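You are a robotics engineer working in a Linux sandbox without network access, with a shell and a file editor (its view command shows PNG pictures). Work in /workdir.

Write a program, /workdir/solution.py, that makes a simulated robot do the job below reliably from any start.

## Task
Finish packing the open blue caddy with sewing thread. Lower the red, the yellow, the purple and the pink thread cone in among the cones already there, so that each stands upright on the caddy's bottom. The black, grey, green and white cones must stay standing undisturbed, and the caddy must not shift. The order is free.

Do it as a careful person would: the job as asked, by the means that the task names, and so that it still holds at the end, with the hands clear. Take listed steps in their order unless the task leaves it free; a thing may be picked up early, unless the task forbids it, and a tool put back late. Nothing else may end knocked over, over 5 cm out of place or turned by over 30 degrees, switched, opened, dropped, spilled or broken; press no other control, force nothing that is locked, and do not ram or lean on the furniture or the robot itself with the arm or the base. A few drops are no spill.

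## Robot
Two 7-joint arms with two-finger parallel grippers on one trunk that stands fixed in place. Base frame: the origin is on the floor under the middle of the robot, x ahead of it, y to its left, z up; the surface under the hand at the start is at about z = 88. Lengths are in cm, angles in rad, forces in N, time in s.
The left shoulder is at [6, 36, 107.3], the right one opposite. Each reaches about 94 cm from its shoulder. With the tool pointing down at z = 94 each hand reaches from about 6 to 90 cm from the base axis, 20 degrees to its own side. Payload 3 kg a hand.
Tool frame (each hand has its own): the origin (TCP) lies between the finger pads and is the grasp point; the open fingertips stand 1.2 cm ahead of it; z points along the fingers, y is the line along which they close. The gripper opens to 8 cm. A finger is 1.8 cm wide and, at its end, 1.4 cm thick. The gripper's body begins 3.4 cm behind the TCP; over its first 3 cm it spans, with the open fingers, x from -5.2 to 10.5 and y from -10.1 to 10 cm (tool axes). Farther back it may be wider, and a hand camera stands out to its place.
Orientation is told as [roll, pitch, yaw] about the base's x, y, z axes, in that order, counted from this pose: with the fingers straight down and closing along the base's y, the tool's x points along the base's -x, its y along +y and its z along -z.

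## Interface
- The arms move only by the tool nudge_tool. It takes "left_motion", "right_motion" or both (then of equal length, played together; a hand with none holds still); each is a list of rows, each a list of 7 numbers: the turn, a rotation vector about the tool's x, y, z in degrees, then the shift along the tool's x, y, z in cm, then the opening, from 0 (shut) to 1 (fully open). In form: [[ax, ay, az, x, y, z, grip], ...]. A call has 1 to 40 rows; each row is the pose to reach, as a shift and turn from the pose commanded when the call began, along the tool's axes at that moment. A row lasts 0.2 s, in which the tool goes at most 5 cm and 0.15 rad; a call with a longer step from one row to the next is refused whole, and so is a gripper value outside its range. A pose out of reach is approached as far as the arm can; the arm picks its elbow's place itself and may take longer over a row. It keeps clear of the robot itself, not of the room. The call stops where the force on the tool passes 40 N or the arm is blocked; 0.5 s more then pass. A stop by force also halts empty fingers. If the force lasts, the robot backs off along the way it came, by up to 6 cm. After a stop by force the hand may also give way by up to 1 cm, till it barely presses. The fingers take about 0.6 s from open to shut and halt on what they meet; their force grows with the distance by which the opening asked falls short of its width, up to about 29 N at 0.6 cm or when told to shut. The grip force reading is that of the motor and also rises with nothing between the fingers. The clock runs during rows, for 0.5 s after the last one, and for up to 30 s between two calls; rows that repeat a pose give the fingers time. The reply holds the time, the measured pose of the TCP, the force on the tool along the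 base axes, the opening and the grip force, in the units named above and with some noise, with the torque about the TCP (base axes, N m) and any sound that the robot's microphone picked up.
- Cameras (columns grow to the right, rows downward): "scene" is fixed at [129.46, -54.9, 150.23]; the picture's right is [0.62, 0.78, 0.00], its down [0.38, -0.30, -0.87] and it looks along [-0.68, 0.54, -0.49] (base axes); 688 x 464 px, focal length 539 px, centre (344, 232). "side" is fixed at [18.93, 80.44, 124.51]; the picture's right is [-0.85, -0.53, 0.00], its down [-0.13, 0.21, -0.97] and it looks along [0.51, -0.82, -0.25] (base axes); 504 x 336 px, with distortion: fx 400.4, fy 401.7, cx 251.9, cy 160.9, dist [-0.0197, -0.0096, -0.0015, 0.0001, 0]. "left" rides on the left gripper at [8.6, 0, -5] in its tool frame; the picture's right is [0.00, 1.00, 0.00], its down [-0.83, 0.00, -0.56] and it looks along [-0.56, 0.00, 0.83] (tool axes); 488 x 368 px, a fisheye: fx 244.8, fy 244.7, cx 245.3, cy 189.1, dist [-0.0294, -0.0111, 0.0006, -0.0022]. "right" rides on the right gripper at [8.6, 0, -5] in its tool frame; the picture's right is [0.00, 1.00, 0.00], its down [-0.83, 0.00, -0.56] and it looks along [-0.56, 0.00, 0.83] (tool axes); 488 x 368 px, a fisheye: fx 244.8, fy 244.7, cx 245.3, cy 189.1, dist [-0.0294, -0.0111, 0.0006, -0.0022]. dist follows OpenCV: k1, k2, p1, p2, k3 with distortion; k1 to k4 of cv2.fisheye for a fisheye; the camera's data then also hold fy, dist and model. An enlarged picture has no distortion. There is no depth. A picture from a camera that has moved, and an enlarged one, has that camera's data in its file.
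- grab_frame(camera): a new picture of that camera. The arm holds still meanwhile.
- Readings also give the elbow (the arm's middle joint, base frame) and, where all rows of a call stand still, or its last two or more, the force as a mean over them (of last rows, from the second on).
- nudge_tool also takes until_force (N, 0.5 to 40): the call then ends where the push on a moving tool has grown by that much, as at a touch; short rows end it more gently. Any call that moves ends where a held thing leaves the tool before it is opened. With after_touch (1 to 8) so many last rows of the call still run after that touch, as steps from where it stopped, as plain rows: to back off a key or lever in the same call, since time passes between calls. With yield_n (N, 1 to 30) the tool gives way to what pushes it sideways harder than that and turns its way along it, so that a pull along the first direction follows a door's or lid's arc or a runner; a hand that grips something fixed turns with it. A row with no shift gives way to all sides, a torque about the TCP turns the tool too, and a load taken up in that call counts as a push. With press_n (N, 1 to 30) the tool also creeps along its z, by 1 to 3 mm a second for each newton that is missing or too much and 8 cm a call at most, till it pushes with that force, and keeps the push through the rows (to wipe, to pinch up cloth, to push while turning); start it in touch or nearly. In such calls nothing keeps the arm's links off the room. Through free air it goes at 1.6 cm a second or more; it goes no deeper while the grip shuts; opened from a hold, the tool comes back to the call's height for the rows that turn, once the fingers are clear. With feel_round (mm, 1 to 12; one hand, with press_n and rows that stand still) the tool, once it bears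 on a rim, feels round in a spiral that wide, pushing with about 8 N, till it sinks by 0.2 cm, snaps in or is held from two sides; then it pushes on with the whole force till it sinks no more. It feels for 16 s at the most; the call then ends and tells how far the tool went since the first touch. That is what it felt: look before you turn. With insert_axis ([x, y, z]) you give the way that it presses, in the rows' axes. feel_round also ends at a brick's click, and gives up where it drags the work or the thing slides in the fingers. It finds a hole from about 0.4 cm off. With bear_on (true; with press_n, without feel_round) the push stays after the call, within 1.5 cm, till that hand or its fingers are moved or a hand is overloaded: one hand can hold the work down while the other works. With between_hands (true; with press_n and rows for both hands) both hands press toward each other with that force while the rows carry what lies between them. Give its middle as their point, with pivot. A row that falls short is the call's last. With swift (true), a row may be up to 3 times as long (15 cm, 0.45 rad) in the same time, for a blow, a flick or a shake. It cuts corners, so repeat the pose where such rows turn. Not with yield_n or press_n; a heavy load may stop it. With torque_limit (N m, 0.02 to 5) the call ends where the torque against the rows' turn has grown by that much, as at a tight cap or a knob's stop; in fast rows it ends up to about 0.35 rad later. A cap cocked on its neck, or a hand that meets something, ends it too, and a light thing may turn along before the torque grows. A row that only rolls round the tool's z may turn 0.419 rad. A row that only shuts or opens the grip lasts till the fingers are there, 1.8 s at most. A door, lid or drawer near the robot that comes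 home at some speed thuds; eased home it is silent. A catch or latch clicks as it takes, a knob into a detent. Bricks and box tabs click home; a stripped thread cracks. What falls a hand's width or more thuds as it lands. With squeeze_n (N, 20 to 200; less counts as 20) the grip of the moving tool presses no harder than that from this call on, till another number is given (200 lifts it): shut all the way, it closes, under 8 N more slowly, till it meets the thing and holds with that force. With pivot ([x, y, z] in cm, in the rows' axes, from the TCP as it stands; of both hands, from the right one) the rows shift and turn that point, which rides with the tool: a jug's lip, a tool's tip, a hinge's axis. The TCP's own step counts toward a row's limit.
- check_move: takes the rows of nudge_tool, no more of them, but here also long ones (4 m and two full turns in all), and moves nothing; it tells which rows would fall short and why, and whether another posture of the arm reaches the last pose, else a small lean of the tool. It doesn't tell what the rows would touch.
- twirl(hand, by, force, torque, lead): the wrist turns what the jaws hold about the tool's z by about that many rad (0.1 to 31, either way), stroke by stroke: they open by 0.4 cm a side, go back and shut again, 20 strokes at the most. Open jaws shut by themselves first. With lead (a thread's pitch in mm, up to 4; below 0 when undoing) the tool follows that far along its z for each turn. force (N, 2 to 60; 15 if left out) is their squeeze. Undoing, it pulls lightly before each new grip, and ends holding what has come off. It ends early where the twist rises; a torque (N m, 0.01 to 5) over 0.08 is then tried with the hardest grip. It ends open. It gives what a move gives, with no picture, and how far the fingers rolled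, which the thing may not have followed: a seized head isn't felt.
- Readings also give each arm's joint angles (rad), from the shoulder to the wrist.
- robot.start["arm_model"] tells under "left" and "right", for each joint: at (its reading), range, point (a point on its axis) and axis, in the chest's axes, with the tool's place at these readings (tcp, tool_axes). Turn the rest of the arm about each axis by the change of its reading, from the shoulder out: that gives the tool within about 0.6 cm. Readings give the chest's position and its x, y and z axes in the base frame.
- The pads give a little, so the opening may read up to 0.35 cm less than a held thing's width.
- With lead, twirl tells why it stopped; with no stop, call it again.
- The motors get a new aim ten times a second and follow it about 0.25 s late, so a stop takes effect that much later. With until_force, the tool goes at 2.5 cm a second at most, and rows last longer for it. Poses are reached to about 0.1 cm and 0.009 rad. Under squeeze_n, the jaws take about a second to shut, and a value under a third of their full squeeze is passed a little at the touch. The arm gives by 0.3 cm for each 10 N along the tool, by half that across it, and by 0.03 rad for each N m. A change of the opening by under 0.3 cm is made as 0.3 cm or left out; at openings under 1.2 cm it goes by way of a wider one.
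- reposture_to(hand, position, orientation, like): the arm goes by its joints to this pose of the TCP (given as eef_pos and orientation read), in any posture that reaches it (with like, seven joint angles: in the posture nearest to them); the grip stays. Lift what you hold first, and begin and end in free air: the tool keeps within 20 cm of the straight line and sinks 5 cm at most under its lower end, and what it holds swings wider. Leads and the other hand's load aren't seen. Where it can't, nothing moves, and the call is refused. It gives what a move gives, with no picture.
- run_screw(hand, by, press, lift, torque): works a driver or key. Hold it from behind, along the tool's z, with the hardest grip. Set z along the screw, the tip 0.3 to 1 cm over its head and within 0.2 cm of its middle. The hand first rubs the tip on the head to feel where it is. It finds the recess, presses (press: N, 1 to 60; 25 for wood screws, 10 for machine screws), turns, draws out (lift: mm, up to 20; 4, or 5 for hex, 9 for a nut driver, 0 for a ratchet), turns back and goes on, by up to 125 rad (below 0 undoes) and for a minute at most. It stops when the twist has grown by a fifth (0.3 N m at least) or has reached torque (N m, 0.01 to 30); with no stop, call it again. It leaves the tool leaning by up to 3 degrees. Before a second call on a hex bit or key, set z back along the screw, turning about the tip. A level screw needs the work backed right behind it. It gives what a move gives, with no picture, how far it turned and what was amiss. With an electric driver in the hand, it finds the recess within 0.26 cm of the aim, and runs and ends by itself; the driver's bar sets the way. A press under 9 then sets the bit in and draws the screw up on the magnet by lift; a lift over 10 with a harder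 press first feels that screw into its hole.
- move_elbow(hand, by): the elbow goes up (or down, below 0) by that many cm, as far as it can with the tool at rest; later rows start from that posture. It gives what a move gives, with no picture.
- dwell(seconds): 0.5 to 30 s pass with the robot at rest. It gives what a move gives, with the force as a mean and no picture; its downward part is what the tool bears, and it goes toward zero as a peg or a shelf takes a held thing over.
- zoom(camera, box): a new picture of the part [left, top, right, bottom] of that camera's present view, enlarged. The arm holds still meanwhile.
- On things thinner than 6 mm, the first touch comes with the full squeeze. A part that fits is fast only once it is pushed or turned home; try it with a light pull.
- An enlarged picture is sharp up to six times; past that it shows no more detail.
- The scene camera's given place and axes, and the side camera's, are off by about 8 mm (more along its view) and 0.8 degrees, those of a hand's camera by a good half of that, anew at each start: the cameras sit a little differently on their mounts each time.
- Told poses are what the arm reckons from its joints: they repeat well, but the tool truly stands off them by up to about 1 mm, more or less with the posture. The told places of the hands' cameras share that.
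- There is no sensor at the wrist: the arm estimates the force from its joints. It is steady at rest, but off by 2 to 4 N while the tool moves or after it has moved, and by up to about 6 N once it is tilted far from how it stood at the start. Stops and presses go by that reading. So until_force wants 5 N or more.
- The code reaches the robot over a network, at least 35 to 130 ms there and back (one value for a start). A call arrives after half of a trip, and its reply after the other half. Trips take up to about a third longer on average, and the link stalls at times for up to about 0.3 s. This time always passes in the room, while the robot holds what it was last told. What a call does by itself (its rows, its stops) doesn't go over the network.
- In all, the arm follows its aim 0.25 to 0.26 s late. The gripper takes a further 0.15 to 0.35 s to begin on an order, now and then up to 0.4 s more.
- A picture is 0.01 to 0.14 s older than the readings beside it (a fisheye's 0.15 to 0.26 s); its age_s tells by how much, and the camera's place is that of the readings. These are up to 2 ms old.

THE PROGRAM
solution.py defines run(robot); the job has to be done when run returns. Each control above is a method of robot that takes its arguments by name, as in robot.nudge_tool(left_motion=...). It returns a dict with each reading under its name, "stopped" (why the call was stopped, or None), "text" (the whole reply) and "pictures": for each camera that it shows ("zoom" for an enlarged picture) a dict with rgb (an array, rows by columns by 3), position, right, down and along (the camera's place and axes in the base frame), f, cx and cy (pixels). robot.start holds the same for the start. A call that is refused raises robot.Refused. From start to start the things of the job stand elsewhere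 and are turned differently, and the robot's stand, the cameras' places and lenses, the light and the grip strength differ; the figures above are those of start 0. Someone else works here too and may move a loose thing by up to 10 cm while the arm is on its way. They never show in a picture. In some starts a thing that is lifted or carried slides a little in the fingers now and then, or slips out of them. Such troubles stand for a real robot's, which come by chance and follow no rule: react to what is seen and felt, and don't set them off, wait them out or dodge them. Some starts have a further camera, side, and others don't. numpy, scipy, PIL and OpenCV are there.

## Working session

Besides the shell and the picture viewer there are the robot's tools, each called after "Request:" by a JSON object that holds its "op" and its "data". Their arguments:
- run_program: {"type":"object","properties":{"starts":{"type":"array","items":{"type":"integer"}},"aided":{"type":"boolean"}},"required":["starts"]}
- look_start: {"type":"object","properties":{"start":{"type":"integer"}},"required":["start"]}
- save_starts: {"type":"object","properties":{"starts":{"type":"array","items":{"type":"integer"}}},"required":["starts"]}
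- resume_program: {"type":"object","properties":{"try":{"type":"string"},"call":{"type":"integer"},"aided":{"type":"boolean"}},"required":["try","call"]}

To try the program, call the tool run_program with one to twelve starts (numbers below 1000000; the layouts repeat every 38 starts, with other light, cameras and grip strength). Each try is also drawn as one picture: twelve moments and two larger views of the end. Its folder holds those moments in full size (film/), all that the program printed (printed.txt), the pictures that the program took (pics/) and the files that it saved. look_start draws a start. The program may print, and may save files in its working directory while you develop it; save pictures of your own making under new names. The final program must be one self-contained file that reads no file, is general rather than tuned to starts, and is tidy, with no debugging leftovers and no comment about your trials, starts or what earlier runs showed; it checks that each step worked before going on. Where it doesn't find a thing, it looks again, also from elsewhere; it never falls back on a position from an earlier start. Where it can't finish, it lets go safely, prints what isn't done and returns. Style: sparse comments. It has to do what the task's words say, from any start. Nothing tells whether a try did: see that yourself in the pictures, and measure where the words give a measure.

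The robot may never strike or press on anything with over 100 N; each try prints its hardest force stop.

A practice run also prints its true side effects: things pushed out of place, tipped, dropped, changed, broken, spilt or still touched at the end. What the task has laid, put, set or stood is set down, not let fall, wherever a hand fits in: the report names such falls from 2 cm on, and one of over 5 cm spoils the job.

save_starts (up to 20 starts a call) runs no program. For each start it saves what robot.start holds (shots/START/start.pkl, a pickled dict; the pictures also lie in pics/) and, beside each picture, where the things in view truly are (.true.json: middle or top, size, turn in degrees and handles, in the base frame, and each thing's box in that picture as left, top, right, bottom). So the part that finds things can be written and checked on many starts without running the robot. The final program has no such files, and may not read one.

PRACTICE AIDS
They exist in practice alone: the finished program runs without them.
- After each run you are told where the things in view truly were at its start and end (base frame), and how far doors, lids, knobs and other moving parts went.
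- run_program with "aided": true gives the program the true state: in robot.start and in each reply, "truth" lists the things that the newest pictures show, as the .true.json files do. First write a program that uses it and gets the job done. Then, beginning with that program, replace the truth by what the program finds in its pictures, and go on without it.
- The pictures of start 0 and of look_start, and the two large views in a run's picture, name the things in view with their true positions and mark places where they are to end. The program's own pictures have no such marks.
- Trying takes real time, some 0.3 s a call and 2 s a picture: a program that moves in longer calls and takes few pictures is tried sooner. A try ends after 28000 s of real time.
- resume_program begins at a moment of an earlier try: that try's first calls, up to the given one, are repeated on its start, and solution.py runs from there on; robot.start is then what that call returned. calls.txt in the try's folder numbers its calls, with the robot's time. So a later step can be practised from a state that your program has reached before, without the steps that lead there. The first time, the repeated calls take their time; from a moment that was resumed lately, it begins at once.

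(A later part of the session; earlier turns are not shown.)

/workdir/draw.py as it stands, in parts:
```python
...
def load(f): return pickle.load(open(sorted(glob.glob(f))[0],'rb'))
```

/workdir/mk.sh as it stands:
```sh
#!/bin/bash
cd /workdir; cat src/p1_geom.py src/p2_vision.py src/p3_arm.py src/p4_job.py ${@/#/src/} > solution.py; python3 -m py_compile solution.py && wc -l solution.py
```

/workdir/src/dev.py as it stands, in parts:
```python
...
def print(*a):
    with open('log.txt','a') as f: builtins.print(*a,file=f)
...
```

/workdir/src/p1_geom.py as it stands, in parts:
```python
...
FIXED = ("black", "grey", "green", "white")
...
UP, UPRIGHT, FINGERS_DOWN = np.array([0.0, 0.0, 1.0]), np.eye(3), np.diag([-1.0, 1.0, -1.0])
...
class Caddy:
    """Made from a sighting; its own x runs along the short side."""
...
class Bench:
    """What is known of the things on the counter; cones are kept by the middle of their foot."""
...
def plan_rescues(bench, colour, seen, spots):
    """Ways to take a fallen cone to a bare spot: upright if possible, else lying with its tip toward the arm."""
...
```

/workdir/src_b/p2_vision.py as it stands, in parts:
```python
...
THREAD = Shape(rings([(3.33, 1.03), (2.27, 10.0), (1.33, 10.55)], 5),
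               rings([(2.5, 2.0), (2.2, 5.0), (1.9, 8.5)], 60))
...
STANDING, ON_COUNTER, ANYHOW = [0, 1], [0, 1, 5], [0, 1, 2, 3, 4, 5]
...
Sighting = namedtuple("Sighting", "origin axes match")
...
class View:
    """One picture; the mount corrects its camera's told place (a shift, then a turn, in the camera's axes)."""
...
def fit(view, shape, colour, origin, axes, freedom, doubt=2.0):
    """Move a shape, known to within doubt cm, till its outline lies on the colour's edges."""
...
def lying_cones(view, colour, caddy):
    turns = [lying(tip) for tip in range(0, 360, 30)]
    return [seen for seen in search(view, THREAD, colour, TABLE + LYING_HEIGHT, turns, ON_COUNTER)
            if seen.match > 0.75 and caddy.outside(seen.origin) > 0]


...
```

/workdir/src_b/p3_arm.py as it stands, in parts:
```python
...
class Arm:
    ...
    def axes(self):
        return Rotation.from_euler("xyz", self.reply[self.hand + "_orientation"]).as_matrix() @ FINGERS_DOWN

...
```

View /workdir/runs/031_start103/film.png

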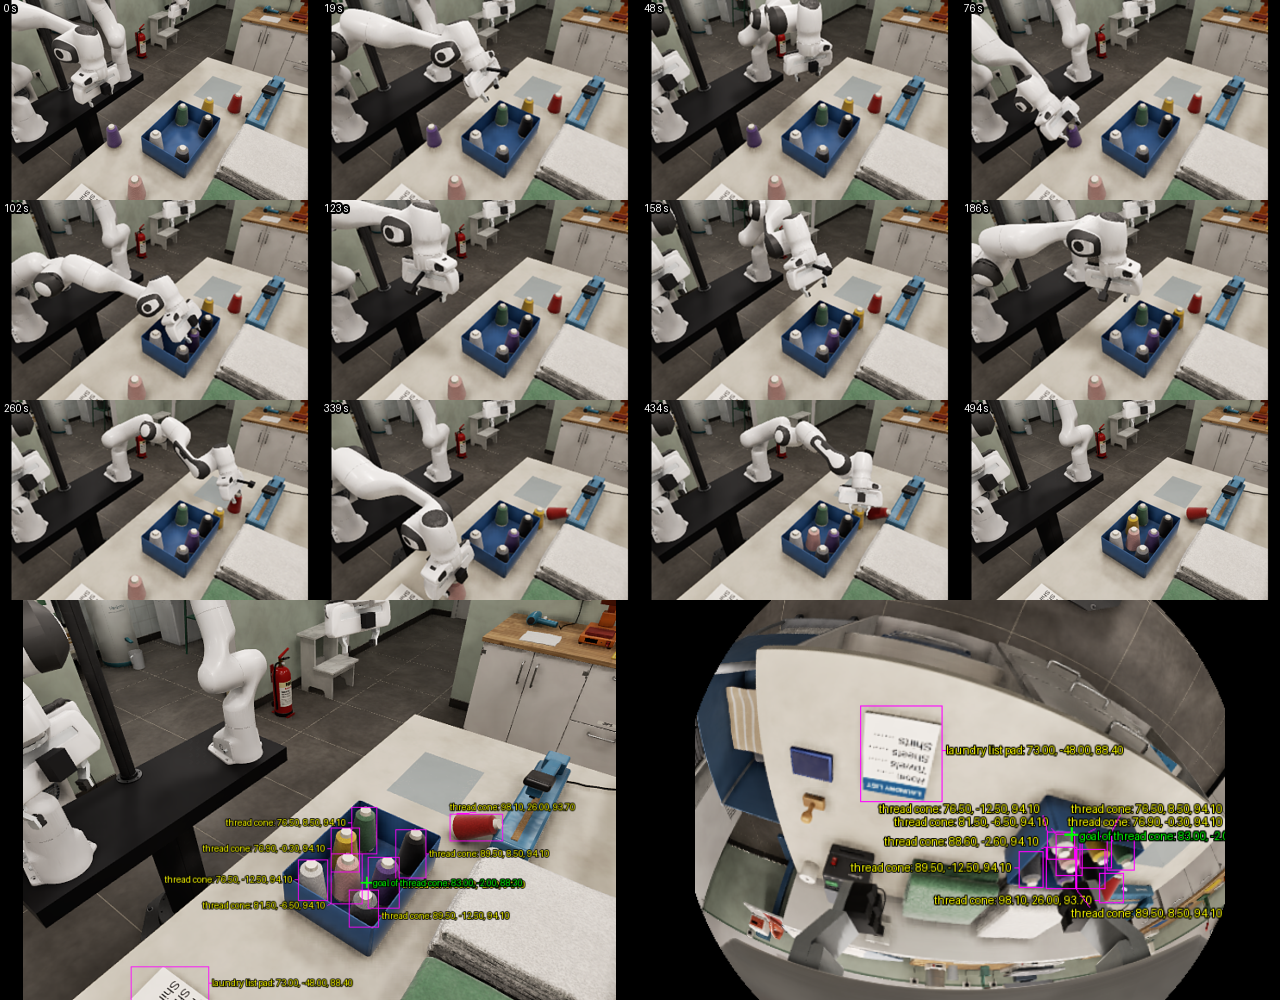

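```bash
cd /workdir; sed -n '/^def fit/,$p' src/p2_vision.py | head -190; ls runs/031_start103/*.pkl | tail -20
```

```text
def fit(view, shape, colour, origin, axes, freedom, doubt=2.0):
    """Move a shape, known to within doubt cm, till its outline lies on the colour's edges."""
    first = doubt * view.focal[0] / np.linalg.norm(origin + axes @ shape.filling.mean(axis=0) - view.position)
    for reach in np.geomspace(np.clip(first, 4, 45), 3, 5).round().astype(int):
        edges = view.edges(shape, colour, origin, axes, reach)
        if len(edges.points) < 12:
            return Sighting(origin, axes, 0.0)

        def residuals(values):
            return np.r_[view.misfit(edges, *displaced(origin, axes, freedom, values)), 0.3 * values]

        solution = least_squares(residuals, np.zeros(len(freedom)), loss="cauchy", f_scale=reach / 4, max_nfev=12)
        origin, axes = displaced(origin, axes, freedom, solution.x)
    close = np.mean(np.abs(view.misfit(edges, origin, axes)) < 2)
    filled = view.filled(shape, colour, origin[None], axes)[0]
    return Sighting(origin, axes, float(close * edges.share * min(1, filled / 0.65)))


def search(view, shape, colour, height, turns, freedom):
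    """Sightings of a shape anywhere on the counter, tried with each of the given axes; the best comes first."""
    size = np.ptp(shape.hull, axis=0)[0]
    places = lattice(np.arange(COUNTER_FRONT, 116, size / 8), np.arange(-80, 81, size / 8), [height]).reshape(-1, 3)
    found = []
    for axes in turns:
        filled = view.filled(shape, colour, places, axes)
        for _ in range(3):
            if filled.max() < 0.45:
                break
            near = np.linalg.norm(places - places[filled.argmax()], axis=1) < 1.2 * size
            start = places[near & (filled > 0.93 * filled.max())].mean(axis=0)
            found.append(fit(view, shape, colour, start, axes, freedom, size / 3))
            filled[near] = 0
    return sorted((seen for seen in found if seen.origin[0] > COUNTER_FRONT), key=lambda seen: -seen.match)


def standing_cones(view, colour, caddy):
    return [seen for seen in search(view, THREAD, colour, TABLE, [UPRIGHT], STANDING)
            if seen.match > 0.6 and caddy.outside(seen.origin) > 1.5]


def lying_cones(view, colour, caddy):
    turns = [lying(tip) for tip in range(0, 360, 30)]
    return [seen for seen in search(view, THREAD, colour, TABLE + LYING_HEIGHT, turns, ON_COUNTER)
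            if seen.match > 0.75 and caddy.outside(seen.origin) > 0]


def cones_in_caddy(view, caddy, known):
    """The feet, by colour, of the cones that stand in the caddy, found by the circles of their tips and shoulders.

    Which is which is told by their tints and by where they are known to have stood."""
    room = CADDY_HALF - CONE_RADIUS + 0.4
    spots = lattice(np.arange(-room[0], room[0], 0.15), np.arange(-room[1], room[1], 0.15), [0]).reshape(-1, 3)
    feet = caddy.world(spots[:, :2])
    plainness = (view.disc(feet + CONE_HEIGHT * UP, CORE_RADIUS) + view.disc(feet + 10.0 * UP, 2.27)) / 2
    found = []
    while plainness.max() > 0.38:
        found.append(feet[plainness.argmax()])
        plainness[np.linalg.norm(feet - found[-1], axis=1) < 5.5] = -1
    colours = list(SHOULDER_TINTS)
    costs = np.zeros((len(found), len(colours)))
    for cost, foot in zip(costs, found):
        was_there = np.array([colour in known and apart(known[colour], foot) < 1.5 for colour in colours])
        cost += view.tint_errors(foot) ** 2 - 0.03 * np.isin(colours, FIXED) - 0.1 * was_there
    return {colours[tint]: found[cone] for cone, tint in zip(*linear_sum_assignment(costs))}


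def bare_spots(view, hand):
    """Places on the hand's side of the counter with only its even, colourless top near them; the roomiest first."""
    places = lattice(range(44, 88), SIDE[hand] * np.arange(-10, 56), [TABLE])[:, :, 0]
    _, s, v = cv2.split(np.nan_to_num(view.sample(view.hsv, view.project(places))))
    bare = (ndimage.morphological_gradient(v, size=3) < 0.1 * v) & (s < 0.07) & (v > 0.45 * np.percentile(v, 90))
    room = ndimage.distance_transform_edt(np.pad(bare, 1))[1:-1, 1:-1]
    spots = []
    while room.max() > 4.5:
        spots.append(places.reshape(-1, 3)[room.argmax()])
        room[np.linalg.norm(places - spots[-1], axis=2) < 9] = 0
    return spots


def calibrate(views, things):
    """Adjust the hand cameras' mounts and the things' places till all outlines agree; returns the mounts.

    views lists (hand, view) pairs; things holds a Sighting for each colour and is brought up to date."""
    def unpack(values):
        mounts = dict(zip(SIDE, values[:12].reshape(2, 6)))
        for hand, view in views:
            view.remount(mounts[hand])
        return mounts, {colour: displaced(thing.origin, thing.axes, ON_COUNTER, change * [1, 1, colour == "blue"])
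                        for (colour, thing), change in zip(things.items(), values[12:].reshape(-1, 3))}

    def residuals(values):
        poses = unpack(values)[1]
        misfits = np.concatenate([view.misfit(edges, *poses[colour]) for view, colour, edges in outlines])
        softened = 0.2 * np.sign(misfits) * np.sqrt(np.log1p((misfits / 0.7) ** 2))
        return np.r_[softened, values[:12] / np.tile(MOUNT_DOUBT, 2), 0.05 * values[12:]]

    values = np.zeros(12 + 3 * len(things))
    for doubt in (2.5, 0.7):
        outlines = []
        for colour, pose in unpack(values)[1].items():
            shape, freedom = (BOX, ANYHOW) if colour == "blue" else (THREAD, [0, 1, 2])
            for _, view in views:
                seen = fit(view, shape, colour, *pose, freedom, doubt)
                if seen.match > 0.6 and np.linalg.norm(seen.origin - view.position) < 60:
                    edges = view.edges(shape, colour, seen.origin, seen.axes, 3)
                    # The caddy's foot fades into its shadow, and a cone's core hides part of its shoulder.
                    sharp = (edges.points[:, 2] > 9.9) == (colour == "blue")
                    sharp &= np.abs(view.misfit(edges, seen.origin, seen.axes)) < 2
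                    outlines.append((view, colour, Edges(*(part[sharp] for part in edges[:3]), edges.share)))
        values = least_squares(residuals, values).x
    mounts, poses = unpack(values)
    things.update({colour: Sighting(*pose, things[colour].match) for colour, pose in poses.items()})
    return mounts
runs/031_start103/011_confirm_grasp.pkl
runs/031_start103/012_confirm_grasp.pkl
runs/031_start103/013_confirm_grasp.pkl
runs/031_start103/014_hang_g.pkl
runs/031_start103/015_look_at_genexpr.pkl
runs/031_start103/016_look_at_look_into_caddy.pkl
runs/031_start103/017_confirm_grasp.pkl
runs/031_start103/018_confirm_grasp.pkl
runs/031_start103/019_confirm_grasp.pkl
runs/031_start103/020_confirm_grasp.pkl
runs/031_start103/021_hang_g.pkl
runs/031_start103/022_hang_g.pkl
runs/031_start103/023_look_at_look_into_caddy.pkl
runs/031_start103/024_confirm_grasp.pkl
runs/031_start103/025_confirm_grasp.pkl
runs/031_start103/026_confirm_grasp.pkl
runs/031_start103/027_confirm_grasp.pkl
runs/031_start103/028_hang_g.pkl
runs/031_start103/029_hang_g.pkl
runs/031_start103/030_look_at_look_into_caddy.pkl
```

```bash
cd /workdir; cat > t39.py <<'E'
exec(open('src/p1_geom.py').read()); exec(open('src/p2_vision.py').read())
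import pickle
np.set_printoptions(suppress=True,precision=2)
d=pickle.load(open('runs/031_start103/015_look_at_genexpr.pkl','rb'))
for t in d['truth']:
    if 'cone' in t['name'] and t['centre'][0]>95 or 'sealer' in t['name']: print(t)
v=View(d['pic'],d['mount'])
c=np.array([82.97,-2.1,88.4]); fixed=[c+[sx*6.5,sy*10.5,0] for sx in(-1,1) for sy in(-1,1)]
cad=Caddy(Sighting(c,UPRIGHT,1))
s=lying_cones(v,'red',cad)[0]; print(s.origin,s.axes[:,2],s.match)
f=fit(v,THREAD,'red',s.origin,s.axes,ANYHOW,3); print('free',f.origin,f.axes[:,2],f.match,f.origin+5.75*f.axes[:,2])
f=fit(v,THREAD,'red',f.origin,f.axes,ANYHOW,3); print('free',f.origin,f.axes[:,2],f.match,f.origin+5.75*f.axes[:,2])
b=Bench(cad,dict(zip(FIXED,fixed)),dict(red=np.array([98,26,88.])))
spots=[np.array([x,y,88.]) for x,y in((54,50),(54,38),(55,24),(56,10),(72,24))]
for seen in (s,f): print(next(plan_rescues(b,'red',seen,spots),None))
cv2.imwrite('v/a.png',cv2.resize(d['pic']['rgb'][:,:,::-1],None,fx=2,fy=2))
E
python3 t39.py
```

```text
{'name': 'thread cone', 'centre': [98.1, 25.9, 93.8], 'size': [6.0, 6.0, 11.5], 'yaw': -166.0, 'tilt': 55, 'foot_top_z': [87.6, 99.9]}
{'name': 'bag sealer arm', 'centre': [107.0, 40.7, 103.9], 'handles': [[107.0, 30.5, 109.9]], 'moves': 'turns', 'axis': [1.0, 0.0, 0.0], 'pivot': [107.0, 63.0, 96.5], 'now': -0.0, 'shut_open': [0.0, 18.0]}
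{'name': 'bag sealer timer dial', 'centre': [101.8, 30.0, 91.2], 'handles': [[101.7, 30.0, 91.2]], 'moves': 'turns', 'axis': [1.0, 0.0, 0.0], 'pivot': [102.5, 30.0, 91.2], 'now': -80.0, 'shut_open': [-80.0, 80.0]}
{'name': 'bag sealer', 'centre': [107.0, 45.0, 93.0], 'size': [9.0, 42.0, 10.0], 'yaw': 0.0, 'tilt': 0, 'foot_top_z': [88.0, 98.0]}Traceback (most recent call last):
  File "/workdir/t39.py", line 10, in <module>
    s=lying_cones(v,'red',cad)[0]; print(s.origin,s.axes[:,2],s.match)
      ~~~~~~~~~~~~~~~~~~~~~~~~^^^
IndexError: list index out of range
```

View /workdir/v/a.png

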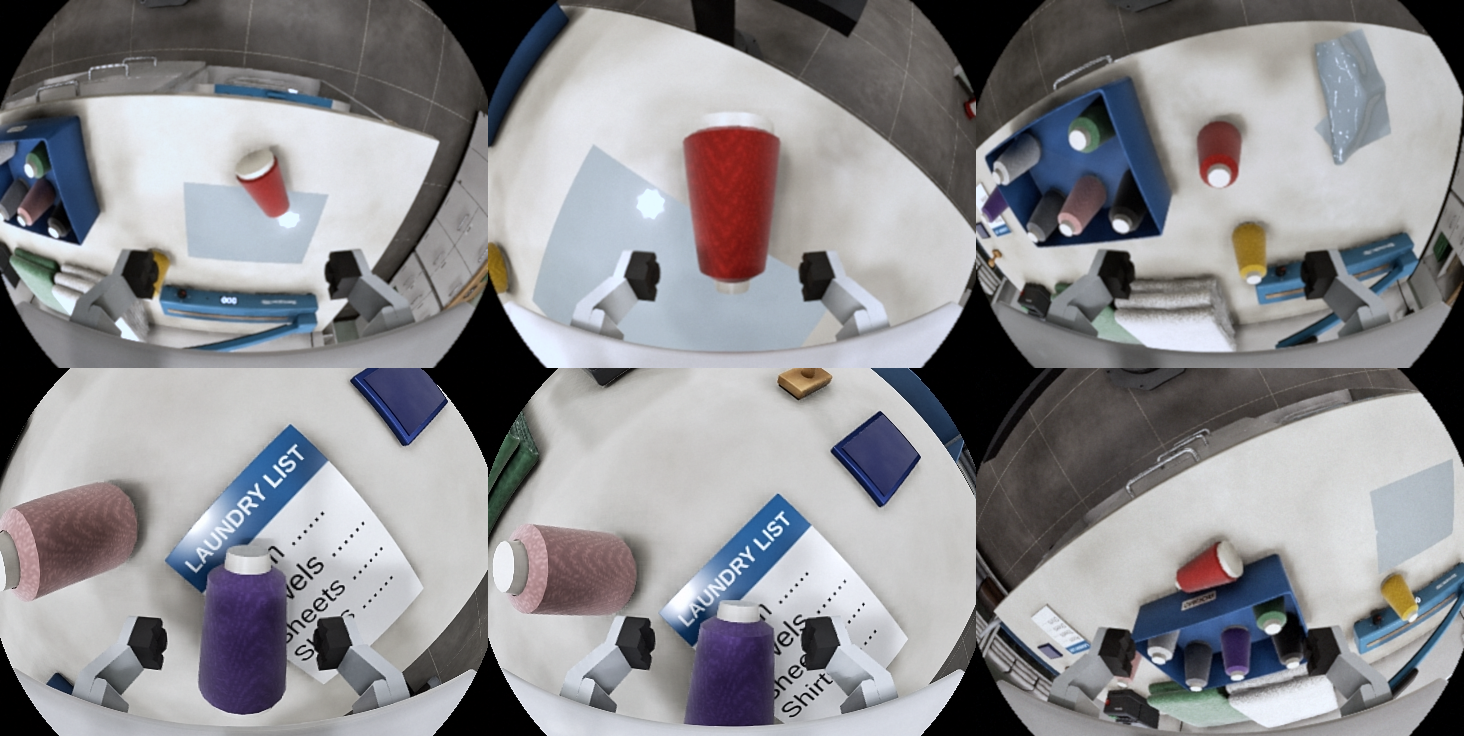

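```bash
cd /workdir; sed -i "s/s=lying_cones(v,'red',cad)\[0\]/s=standing_cones(v,'red',cad)[0]/; s#v/a.png#v/prop.png#" t39.py; python3 t39.py | tail -6
```

```text
{'name': 'bag sealer', 'centre': [107.0, 45.0, 93.0], 'size': [9.0, 42.0, 10.0], 'yaw': 0.0, 'tilt': 0, 'foot_top_z': [88.0, 98.0]}
[98.94 25.76 88.  ] [0. 0. 1.] 0.8349514563106796
free [99.28 25.8  88.32] [-0.15 -0.01  0.99] 0.7941176470588235 [98.41 25.76 94.01]
free [99.29 25.77 88.32] [-0.15 -0.    0.99] 0.7941176470588235 [98.4  25.76 94.  ]
None
None
```

View /workdir/v/prop.png

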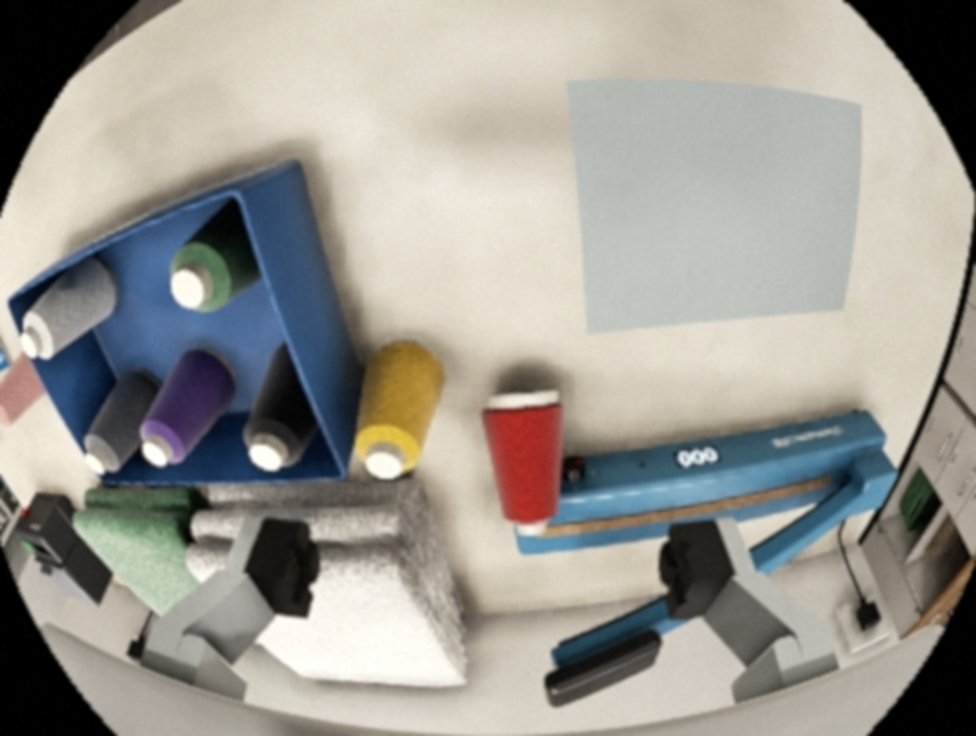

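```bash
cd /workdir; for f in runs/0*/log.txt; do grep -q PUSH $f && continue; grep -h "left the tool" $f | sed "s#^#${f:5:13} #; s/err.*op/op/; s/f\[.*\] rel/rel/; s/stopped in.*//" | cut -c1-150; done
```

```text
010_start47/l   156.1 r tcp[ 59.7  -24.05 103.44] opped in row 6 (right hand): the held thing left the tool; the commanded pose is now the
010_start47/l   311.9 l tcp[ 80.25  30.43 104.48] opped in row 7 (left hand): the held thing left the tool; the commanded pose is now the 
011_start52/l   102.7 r tcp[ 86.86 -52.7  104.8 ] opped in row 7 (right hand): the held thing left the tool; the commanded pose is now the
011_start52/l   142.1 r tcp[ 86.88 -50.85 103.79] opped in row 6 (right hand): the held thing left the tool; the commanded pose is now the
011_start52/l   247.9 l tcp[ 63.09  22.   106.27] opped in row 8 (left hand): the held thing left the tool; the commanded pose is now the 
011_start52/l   382.0 l tcp[ 91.74  44.09 108.85] opped in row 10 (left hand): the held thing left the tool; the commanded pose is now the
011_start55/l   81.3 r tcp[ 82.33 -37.45 111.46] opped in row 5 (right hand): the held thing left the tool; the commanded pose is now the
011_start56/l   204.4 r tcp[ 89.33 -56.29 101.83] opped in row 5 (right hand): the held thing left the tool; the commanded pose is now the
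011_start59/l   169.7 l tcp[ 59.     9.78 108.85] opped in row 10 (left hand): the held thing left the tool; the commanded pose is now the
011_start60/l   236.2 r tcp[ 69.14 -24.91 105.55] opped in row 7 (right hand): the held thing left the tool; the commanded pose is now the
016_start66/l   217.5 l tcp[ 86.07  30.48 103.82] opped in row 6 (left hand): the held thing left the tool; the commanded pose is now the 
016_start71/l   279.6 r tcp[ 80.16 -32.65 111.26] opped in row 12 (right hand): the held thing left the tool; the commanded pose is now th
020_start81/l   79.8 r tcp[ 60.78 -24.62 102.94] opped in row 6 (right hand): the held thing left the tool; the commanded pose is now the J[ 0.24 -0.0
020_start81/l   194.0 l tcp[ 58.46  39.11 104.13] opped in row 6 (left hand): the held thing left the tool; the commanded pose is now the  J[ 0.85 -0.
020_start81/l   357.6 l tcp[ 89.45  30.77 111.44] opped in row 13 (left hand): the held thing left the tool; the commanded pose is now the J[ 0.17  0.
021_start81/l   504.2 l tcp[ 62.02  19.91 106.8 ] opped in row 8 (left hand): the held thing left the tool; the commanded pose is now the  J[ 1.13 -0.
029_start103/   405.2 l tcp[ 91.12  24.05 111.45] opped in row 5 (left hand): the held thing left the tool; the commanded pose is now the  J[-0.09  0.
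030_start86/l   113.2 r tcp[ 82.98 -46.08 107.02] opped in row 8 (right hand): the held thing left the tool; the commanded pose is now the J[ 0.22  0.
030_start86/l   287.4 r tcp[ 83.04 -46.36 110.73] opped in row 11 (right hand): the held thing left the tool; the commanded pose is now th J[ 0.    0.
030_start86/l   334.6 r tcp[ 83.43 -35.17 111.42] opped in row 6 (right hand): the held thing left the tool; the commanded pose is now the J[ 0.12  0.
030_start93/l   80.7 r tcp[ 82.69 -45.73 106.34] opped in row 8 (right hand): the held thing left the tool; the commanded pose is now the J[-0.02  0.6
030_start93/l   307.1 r tcp[ 61.2  -25.62 105.96] opped in row 8 (right hand): the held thing left the tool; the commanded pose is now the J[-0.06  0.
030_start94/l   133.9 l tcp[ 88.44  21.54 102.37] opped in row 5 (left hand): the held thing left the tool; the commanded pose is now the  J[ 0.34  0.
031_start103/   266.6 l tcp[ 89.92  24.08 111.41] opped in row 5 (left hand): the held thing left the tool; the commanded pose is now the  J[-0.13  0.
```

```bash
cd /workdir && ./mk.sh && wc -l solution.py && awk 'length>120' solution.py | wc -l && python -m py_compile solution.py && grep -n -i "truth\|debug\|open(\|start [0-9]\|trial" solution.py | head; cp solution.py sol_v6.py; rm -rf src_v6; cp -r src src_v6; ls
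```

```text
1105 solution.py
1105 solution.py
0
__pycache__
base.py
camlib.py
cstat.py
draw.py
drift.py
e1.py
e2.py
e3.py
ev.sh
fk.py
hm.py
j1.txt
j2.txt
j3.txt
kin.py
mk.sh
mont.py
o1.txt
o2.txt
pics
prof.py
rel.py
runs
shots
shoulders.pk
sol_v5.py
sol_v6.py
solution.py
src
src_b
src_v1
src_v2
src_v3
src_v4
src_v5
src_v6
src_v6a
start0
summ.py
t1.py
t10.py
t11.py
t12.py
t13.py
t14.py
t15.py
t16.py
t2.py
t20.py
t21.py
t22.py
t23.py
t3.py
t30.py
t31.py
t32.py
t33.py
t35.py
t36.py
t37.py
t38.py
t39.py
t4.py
t5.py
t6.py
t7.py
t8.py
t9.py
tplan.py
tplan2.py
tres.py
true_mounts.pk
tv1.py
tv2.py
tv3.py
tv4.py
tv5.py
tv6.py
twall.py
twall2.py
v
```

```bash
cd /workdir && sed -n 1,420p solution.py
```

```text
"""Stand the four loose thread cones in the blue caddy. Lengths in cm, angles in degrees."""
from collections import Counter, namedtuple
from functools import lru_cache, partial
from itertools import chain, product

import cv2
import numpy as np
from scipy import ndimage
from scipy.optimize import least_squares, linear_sum_assignment, minimize
from scipy.spatial.transform import Rotation

LOOSE = ("red", "yellow", "purple", "pink")
FIXED = ("black", "grey", "green", "white")
MOST_TRIES = 8
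UP, UPRIGHT, FINGERS_DOWN = np.array([0.0, 0.0, 1.0]), np.eye(3), np.diag([-1.0, 1.0, -1.0])

TABLE, COUNTER_FRONT = 88.0, 40.0
CONE_HEIGHT, CONE_RADIUS, CORE_RADIUS = 11.5, 3.2, 1.15
TAPER = 0.2
LYING_TILT, LYING_HEIGHT, RIGHTING_LEAN = 93.4, 3.0, -40
CADDY_HALF = np.array([11.0, 15.0])
CADDY_WALL, CADDY_RIM, CADDY_FLOOR = 0.3, TABLE + 10.0, TABLE + 0.4
CARRY, LOOKOUT_HEIGHT = TABLE + 23.5, TABLE + 36

SIDE = {"left": 1, "right": -1}
SHOULDER = {hand: np.array([6.0, 36.0 * side, 107.3]) for hand, side in SIDE.items()}
ARM_LENGTH, WRIST_BACK, WRIST_OFFSET = 71.3, 20.7, 8.8
FULL_OPENING, NARROW_OPENING, RELEASE_OPENING = 8.0, 6.6, 5.7
GRASP_DEPTHS = (2.4, 1.8)
HAND_CAMERA = np.array([8.6, 0.0, -5.0])
MIN_CLEARANCE = 0.2

# A positive lean points the fingers along the yaw direction, which lowers the hand's camera; roll is about that line.
Plan = namedtuple("Plan", "score hand colour goal lean depth pick place", defaults=(None,) * 4)
Stance = namedtuple("Stance", "score yaw opening")
Pose = namedtuple("Pose", "point yaw lean roll", defaults=(0,))
Rescue = namedtuple("Rescue", "hand colour goal lean opening pick place")


# ---------------------------------------------------------------- geometry

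def unit(v):
    return v / (np.linalg.norm(v, axis=-1, keepdims=True) + 1e-12)


def heading(angle):
    return np.array([np.cos(np.radians(angle)), np.sin(np.radians(angle)), 0.0])


def bearing(v):
    return float(np.degrees(np.arctan2(v[1], v[0])))


def at_height(point, z):
    return np.array([point[0], point[1], z])


def apart(a, b):
    return float(np.hypot(a[0] - b[0], a[1] - b[1]))


def turned(angle):
    return np.column_stack([heading(angle), heading(angle + 90), UP])


def lying(tip):
    """The axes of a cone that lies on its side with its tip toward a bearing."""
    return Rotation.from_euler("yz", [LYING_TILT, tip], degrees=True).as_matrix()


def tool_axes(yaw, lean, roll=0):
    return Rotation.from_euler("ZXY", [yaw, roll, -lean], degrees=True).as_matrix() @ FINGERS_DOWN


def wrist_centre(hand, point, axes, forearm_slope=0):
    flange = point - WRIST_BACK * axes[:, 2]
    back = unit(SHOULDER[hand] - flange) + forearm_slope * UP
    return flange + WRIST_OFFSET * unit(back - (back @ axes[:, 2]) * axes[:, 2])


def overreach(hand, point, axes):
    return np.linalg.norm(wrist_centre(hand, point, axes) - SHOULDER[hand]) - ARM_LENGTH


def within_reach(hand, point, axes):
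    """The point, drawn in toward the shoulder as far as the arm's length demands."""
    for _ in range(8):
        excess = overreach(hand, point, axes)
        if excess < 0.01:
            break
        point = point + excess * unit(at_height(SHOULDER[hand] - point, 0))
    return point


@lru_cache
def hand_shape(opening):
    """Spheres (x, y, z, radius) in tool axes that cover the hand."""
    across = np.linspace(-10.1, 10.1, 27)
    spheres = [(x, y, -3.4, 0) for x in (-1.7, -0.6, 0.6, 1.7) for y in across]
    spheres += [(s * x, y, z, 0) for s in (-1, 1) for y in across
                for x, z in ((2.1, -5), (2.5, -7), (3.0, -9), (3.7, -11))]
    spheres += [(x, y, z, 0) for x in (-5.2, -3.6) for y in np.linspace(-2, 2, 6) for z in (-4.1, -6.2, -8.4)]
    spheres += [(x, s * (opening / 2 + y), z, 0) for x in (-0.9, 0, 0.9) for s in (-1, 1)
                for y, z in ((0, 1.2), (0.45, 1.2), (0.95, 1.2), (1.4, 1.2), (1.4, -0.7), (2.0, -1.5), (2.6, -2.4))]
    spheres += [(9.3, 0, -6, 2.1), (6.5, 0, -8, 0.8), (4.5, 0, -9, 0.8), (0, 0, -15, 4.6), (0, 0, -21, 5.2)]
    return np.array(spheres, float)


# Spheres (back from the wrist, toward the robot's middle, radius) that cover the forearm and its side housing.
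FOREARM = np.array([(back, 0, 6.2) for back in range(0, 31, 6)]
                   + [(0, 4, 5.7), (0, 8, 5.6), (5, 7.5, 5.2), (10, 6.5, 5), (15, 5.5, 5), (20, 4, 5)])
FOOT_RING = np.array([CONE_RADIUS * heading(a) for a in range(0, 360, 10)])


def hand_extent(axes, direction, opening=FULL_OPENING):
    """How far the hand stands out from its grasp point in a direction."""
    shape = hand_shape(opening)[:-2]
    return float((shape @ np.r_[direction @ axes, 1]).max())


def arm_spheres(hand, point, axes, opening):
    """Centres and radii for hand and forearm. The latter is there twice, as the arm picks its elbow's height itself."""
    shape, slack = hand_shape(opening), max(0, -overreach(hand, point, axes))
    centres = [point + shape[:, :3] @ axes.T]
    for slope in (0, 0.3 * np.sqrt(slack)):
        wrist = wrist_centre(hand, point, axes, slope)
        inward = SIDE[hand] * np.cross(wrist - point, axes[:, 2]) / WRIST_OFFSET
        centres.append(wrist + FOREARM[:, :2] @ [unit(unit(SHOULDER[hand] - wrist) + slope * UP), inward])
    return np.vstack(centres), np.r_[shape[:, 3], FOREARM[:, 2], FOREARM[:, 2]]


def cone_distance(points, feet):
    x, y, z = points.T[:, None] - feet.T[:, :, None]
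    r = np.sqrt(x * x + y * y)
    side = r - np.minimum(CONE_RADIUS, 3.4 - 0.116 * z)
    thread = np.maximum(np.maximum(side, 0.52 * (r - 2.24) + 0.855 * (z - 10.0)), z - 10.55)
    return np.maximum(np.minimum(thread, np.maximum(r - 1.3, z - CONE_HEIGHT)), -z)


class Caddy:
    """Made from a sighting; its own x runs along the short side."""

    def __init__(self, seen):
        self.centre, self.axes = at_height(seen.origin, CADDY_FLOOR), seen.axes

    def local(self, points):
        return (points - self.centre) @ self.axes[:, :2]

    def world(self, local):
        return self.centre + local @ self.axes[:, :2].T

    def outside(self, points):
        """Level distance from the outer faces, negative within."""
        d = np.abs(self.local(points)) - CADDY_HALF
        return np.linalg.norm(np.maximum(d, 0), axis=-1) + np.minimum(d.max(axis=-1), 0)

    def holds(self, foot):
        return self.outside(foot) < 0

    def distance(self, points):
        aside = np.abs(self.outside(points) + CADDY_WALL / 2) - CADDY_WALL / 2
        return np.maximum(aside, points[:, 2] - CADDY_RIM)


class Bench:
    """What is known of the things on the counter; cones are kept by the middle of their foot."""

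    def __init__(self, caddy, fixed, cones):
        self.caddy, self.fixed, self.cones = caddy, fixed, cones

    def after(self, colour, foot):
        return Bench(self.caddy, self.fixed, {**self.cones, colour: foot})

    def places(self):
        return {**self.fixed, **self.cones}

    def feet(self, without=None):
        return [foot for colour, foot in self.places().items() if colour != without]

    def packed(self, colour):
        return colour in self.cones and self.caddy.holds(self.cones[colour])

    def clearance(self, points, radii, without):
        """Least distance of the spheres from the caddy and the other cones; more than 1.5 cm is as good as 1.5."""
        low = points[:, 2] - radii < CADDY_FLOOR + CONE_HEIGHT + 1.5
        points, feet = points[low], np.array(self.feet(without))
        distances = np.minimum(cone_distance(points, feet).min(axis=0), self.caddy.distance(points))
        return float((distances - radii[low]).min(initial=1.5))

    def back_edge(self):
        """Unmapped things may stand farther back than the things of the job."""
        wall = self.caddy.centre[0] + np.abs(self.caddy.axes[0, :2]) @ CADDY_HALF
        return max([wall] + [foot[0] + CONE_RADIUS for foot in self.feet()]) + 2.0


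# ---------------------------------------------------------------- planning

def nearer_hand(point):
    return min(SIDE, key=lambda hand: apart(point, SHOULDER[hand]))


def lay_out(bench, todo, hands, reach_scale):
    """A place in the caddy for each of these hands: wide gaps all round, but not too far to reach."""
    caddy = bench.caddy
    taken = caddy.local(np.array([foot for colour, foot in bench.places().items() if colour not in todo]))
    shoulders = caddy.local(np.array([SHOULDER[hand] for hand in hands]))
    room = CADDY_HALF - CADDY_WALL - CONE_RADIUS
    pairs = np.triu_indices(len(hands), 1)

    def cost(values):
        spots = values.reshape(-1, 2)
        to_taken = np.linalg.norm(spots[:, None] - taken, axis=2).ravel()
        mutual = np.linalg.norm(spots[pairs[0]] - spots[pairs[1]], axis=1)
        gaps = np.r_[(room - np.abs(spots)).ravel(), np.r_[to_taken, mutual] - 2 * CONE_RADIUS]
        stretch = np.linalg.norm(spots - shoulders, axis=1)
        return np.logaddexp.reduce(np.r_[-gaps / 0.3, (stretch - reach_scale) / 1.5])

    guesses = np.random.default_rng(0).uniform(-1, 1, (24, len(hands), 2)) * room * 0.8
    best = min((minimize(cost, guess.ravel()) for guess in guesses), key=lambda result: result.fun)
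    return [caddy.world(spot) for spot in best.x.reshape(-1, 2)]


def column_clearance(bench, hand, colour, foot, axes, depth, opening):
    """Least clearance of arm and cone between the carrying height and the cone standing at foot."""
    grasp = foot + (CONE_HEIGHT - depth) * UP
    if overreach(hand, grasp, axes) > 0:
        return -np.inf
    least = np.inf
    for z in np.linspace(grasp[2], CARRY, 7 if overreach(hand, at_height(grasp, CARRY), axes) > 0 else 1):
        point = within_reach(hand, at_height(grasp, z), axes)
        points, radii = arm_spheres(hand, point, axes, opening)
        points, radii = np.vstack([points, point - grasp + foot + FOOT_RING]), np.r_[radii, np.zeros(len(FOOT_RING))]
        least = min(least, bench.clearance(points, radii, colour))
        if least < MIN_CLEARANCE:
            break
    return least


def best_stance(bench, hand, colour, foot, lean, depth, openings):
    """The best way to turn and open the hand about a cone that stands at foot, or None."""
    outward = bearing(foot - SHOULDER[hand])
    if abs(lean) <= 5:
        turns = range(-90, 181, 15)
    else:
        turns = range(-40, 61, 10) if lean > 0 else range(120, 196, 10)
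    stances = []
    for turn in turns:
        yaw, twist = outward - SIDE[hand] * turn, abs(turn - 180 * (lean < 0))
        axes = tool_axes(yaw, lean)
        for opening in openings:
            clearance = column_clearance(bench, hand, colour, foot, axes, depth, opening)
            if clearance >= MIN_CLEARANCE:
                overhang = max(0, foot[0] + hand_extent(axes, heading(0)) - bench.back_edge())
                cost = 2 * np.exp(-clearance / 0.5) + 0.002 * twist + 0.5 * (twist > 40 and abs(lean) > 5)
                stances.append(Stance(-cost - 0.15 * (overhang + openings[0] - opening), yaw, opening))
            if not -1 < clearance < 1.2:
                break
    return max(stances, default=None)


def plan_move(bench, hand, colour, goal, banned):
    """The best single grasp that takes a cone to the goal. The lean stays, so the cone stays upright."""
    best = Plan(-5.0, hand, colour, goal)
    for lean in sorted(range(-50, 56, 5), key=abs):
        for depth in GRASP_DEPTHS:
            own = 0.5 * depth - 0.012 * abs(lean) - 0.15 * (lean < 0)
            if own < best.score or (hand, lean) in banned[colour]:
                continue
            place = best_stance(bench, hand, colour, goal, lean, depth, (NARROW_OPENING, RELEASE_OPENING))
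            pick = place and best_stance(bench, hand, colour, bench.cones[colour], lean, depth,
                                         (FULL_OPENING, NARROW_OPENING))
            if pick and own + pick.score + place.score > best.score:
                best = Plan(own + pick.score + place.score, hand, colour, goal, lean, depth, pick, place)
    return best


def total_score(plans):
    return sum(plan.score - max(0, -plan.score) for plan in plans)


def plan_filling(bench, todo, places, banned):
    """The best moves that fill the (hand, place) pairs in their order."""
    if not places:
        return []
    (hand, goal), *later = places
    return max(([plan_move(bench, hand, colour, goal, banned)]
                + plan_filling(bench.after(colour, goal), [other for other in todo if other != colour], later, banned)
                for colour in todo if nearer_hand(bench.cones[colour]) == hand), key=total_score)


def shifted(bench, plans, banned, rng):
    """The same moves with some of their goals a little elsewhere."""
    for plan in plans:
        goal = plan.goal + at_height(rng.normal(0, 0.45, 2), 0) * (rng.random() < 0.5)
        yield plan_move(bench, plan.hand, plan.colour, goal, banned)
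        bench = bench.after(plan.colour, goal)


def plan_relay(bench, plan, spots, banned):
    """For a plan that no single grasp can carry out: a move to a bare spot from which one can, or None."""
    ways = [[plan_move(bench, plan.hand, plan.colour, spot, banned),
             plan_move(bench.after(plan.colour, spot), nearer_hand(spot), plan.colour, plan.goal, banned)]
            for spot in spots]
    return max((way for way in ways if way[0].pick and way[1].pick), key=total_score, default=[None])[0]


def plan_job(bench, todo, spots, banned, earlier):
    """Moves that fill the caddy from the far end. Where room is tight, more ways are tried and then refined."""
    def roomy(plans):
        return min(plan.score for plan in plans) > -0.2

    hands = [nearer_hand(bench.cones[colour]) for colour in todo]
    ways = []
    for reach_scale in (95, 93):
        places = sorted(zip(hands, lay_out(bench, todo, hands, reach_scale)),
                        key=lambda pair: -apart(pair[1], SHOULDER[pair[0]]))
        ways.append(plan_filling(bench, todo, places, banned))
        if roomy(ways[-1]):
            return ways[-1]
    places = [(plan.hand, plan.goal) for plan in earlier if plan.colour in todo and bench.caddy.holds(plan.goal)]
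    if sorted(hand for hand, _ in places) == sorted(hands):
        ways.append(plan_filling(bench, todo, places, banned))
    best, rng = max(ways, key=total_score), np.random.default_rng(0)
    for plan in best:
        relay = None if plan.pick else plan_relay(bench, plan, spots, banned)
        if relay:
            return [relay]
    for _ in range(20 * len(todo)):
        if not roomy(best):
            best = max(best, list(shifted(bench, best, banned, rng)), key=total_score)
    return best


def low_pose(bench, hand, colour, opening, point, yaw, *slant):
    """The Pose, raised a little so the fingers miss what lies flat on the counter, or None if the arm does not fit."""
    outward = bearing(point - SHOULDER[hand])
    yaw = outward - SIDE[hand] * ((SIDE[hand] * (outward - yaw) + 170) % 360 - 170)
    axes = tool_axes(yaw, *slant)
    lift = max(0.65, TABLE + 0.3 + hand_extent(axes, -UP, opening) - point[2])
    point = point + lift * UP
    room = bench.clearance(*arm_spheres(hand, point, axes, opening), colour)
    return Pose(point, yaw, *slant) if lift < 1 and room > 0.8 and overreach(hand, point, axes) < 0 else None


def plan_rescues(bench, colour, seen, spots):
    """Ways to take a fallen cone to a bare spot: upright if possible, else lying with its tip toward the arm."""
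    hand, neck = nearer_hand(seen.origin), CONE_HEIGHT - GRASP_DEPTHS[0]
    spots = [spot for spot in spots if nearer_hand(spot) == hand and 45 < apart(spot, SHOULDER[hand]) < 80
             and bench.caddy.outside(spot) > 7 and all(apart(spot, foot) > 10 for foot in bench.feet(without=colour))]
    fitted = partial(low_pose, bench, hand, colour)

    def straddles(pose, opening):
        points, radii = arm_spheres(hand, pose.point, tool_axes(*pose[1:]), opening)
        return (cone_distance((points - seen.origin) @ seen.axes, np.zeros((1, 3))) - radii).min() > MIN_CLEARANCE

    def places(hold, opening, twist, lean):
        for turn, spot in product(SIDE[hand] * np.array([40, 70, 0, -35]), spots):
            outward = bearing(spot - SHOULDER[hand])
            tip = outward + 180 + turn
            origin, axis = spot - CONE_HEIGHT / 2 * heading(tip) + LYING_HEIGHT * UP, lying(tip)[:, 2]
            if hold == neck and lean == RIGHTING_LEAN and twist < 90:
                yield spot, fitted(opening, spot + hold * UP, outward - turn, lean + LYING_TILT)
            elif apart(origin, seen.origin) > 3 and fitted(opening, origin + neck * axis, tip, RIGHTING_LEAN):
                yield spot, fitted(opening, origin + hold * axis, tip + twist, lean)

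    slants = sorted(product((0, 10, -10, 18, -18, 24, -24), (0, 15, -15)), key=lambda slant: np.abs(slant) @ [1, 1.3])
    ends = [(neck, NARROW_OPENING), (3.0, FULL_OPENING)]
    sides = [(0, RIGHTING_LEAN), (180, 0), (0, -10), (0, -25), (180, 20), (180, -20), (180, -40)]
    for (roll, skew), (hold, opening), (flip, lean) in product(slants, ends, sides):
        pick = fitted(opening, seen.origin + hold * seen.axes[:, 2], bearing(seen.axes[:, 2]) + flip + skew, lean, roll)
        if pick and straddles(pick, opening):
            yield from [Rescue(hand, colour, spot, lean, opening, pick, place)
                        for spot, place in places(hold, opening, flip + skew, lean) if place][:2]


# ---------------------------------------------------------------- vision

def rings(profile, step):
    return np.array([radius * heading(angle) + z * UP for radius, z in profile for angle in range(0, 360, step)])


def lattice(xs, ys, zs):
    return np.stack(np.meshgrid(xs, ys, zs, indexing="ij"), axis=-1)


# Hue, its tolerance and the least saturation. Red and pink differ only in the saturation that they reach.
COLOURS = {"red": (0, 20, 0.12), "pink": (357, 24, 0.1), "yellow": (44, 11, 0.3), "purple": (266, 22, 0.17),
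           "blue": (216, 14, 0.36)}
DEEP_RED = 0.43
# A cone's shoulder against the brightness of its white tip. The caddy's blue light falsifies the colour of its side.
SHOULDER_TINTS = {"red": (0.67, 0.24, 0.23), "yellow": (0.84, 0.74, 0.31), "purple": (0.42, 0.33, 0.58),
                  "pink": (0.84, 0.72, 0.73), "black": (0.24, 0.23, 0.24), "grey": (0.57, 0.58, 0.61),
                  "green": (0.40, 0.54, 0.44), "white": (0.91, 0.92, 0.94)}

# A convex shape in its own axes: points that span it, and points well within it.
Shape = namedtuple("Shape", "hull filling")
THREAD = Shape(rings([(3.33, 1.03), (2.27, 10.0), (1.33, 10.55)], 5),
               rings([(2.5, 2.0), (2.2, 5.0), (1.9, 8.5)], 60))
BOX_SCALE = [*CADDY_HALF, CADDY_RIM - TABLE]
BOX = Shape(lattice([-1, 1], [-1, 1], [0, 1]).reshape(-1, 3) * BOX_SCALE,
            lattice([-0.9, 0, 0.9], [-0.9, -0.3, 0.3, 0.9], [0.1, 0.9]).reshape(-1, 3) * BOX_SCALE)

# The ways a thing may have moved: shifts along, then turns about, the base axes.
STANDING, ON_COUNTER, ANYHOW = [0, 1], [0, 1, 5], [0, 1, 2, 3, 4, 5]

MOUNT_DOUBT = [0.35, 0.35, 0.55, 0.27, 0.27, 0.27]

Sighting = namedtuple("Sighting", "origin axes match")
Edges = namedtuple("Edges", "points pixels normals share")


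class View:
    """One picture; the mount corrects its camera's told place (a shift, then a turn, in the camera's axes)."""

    def __init__(self, picture, mount=(0.0,) * 6):
        self.picture = picture
        self.focal = np.array([picture["f"], picture.get("fy", picture["f"])])
        self.middle = np.array([picture["cx"], picture["cy"]])
        self.dist = np.r_[picture.get("dist", []), np.zeros(4)][:4]
        self.fisheye = picture.get("model") == "fisheye"
```

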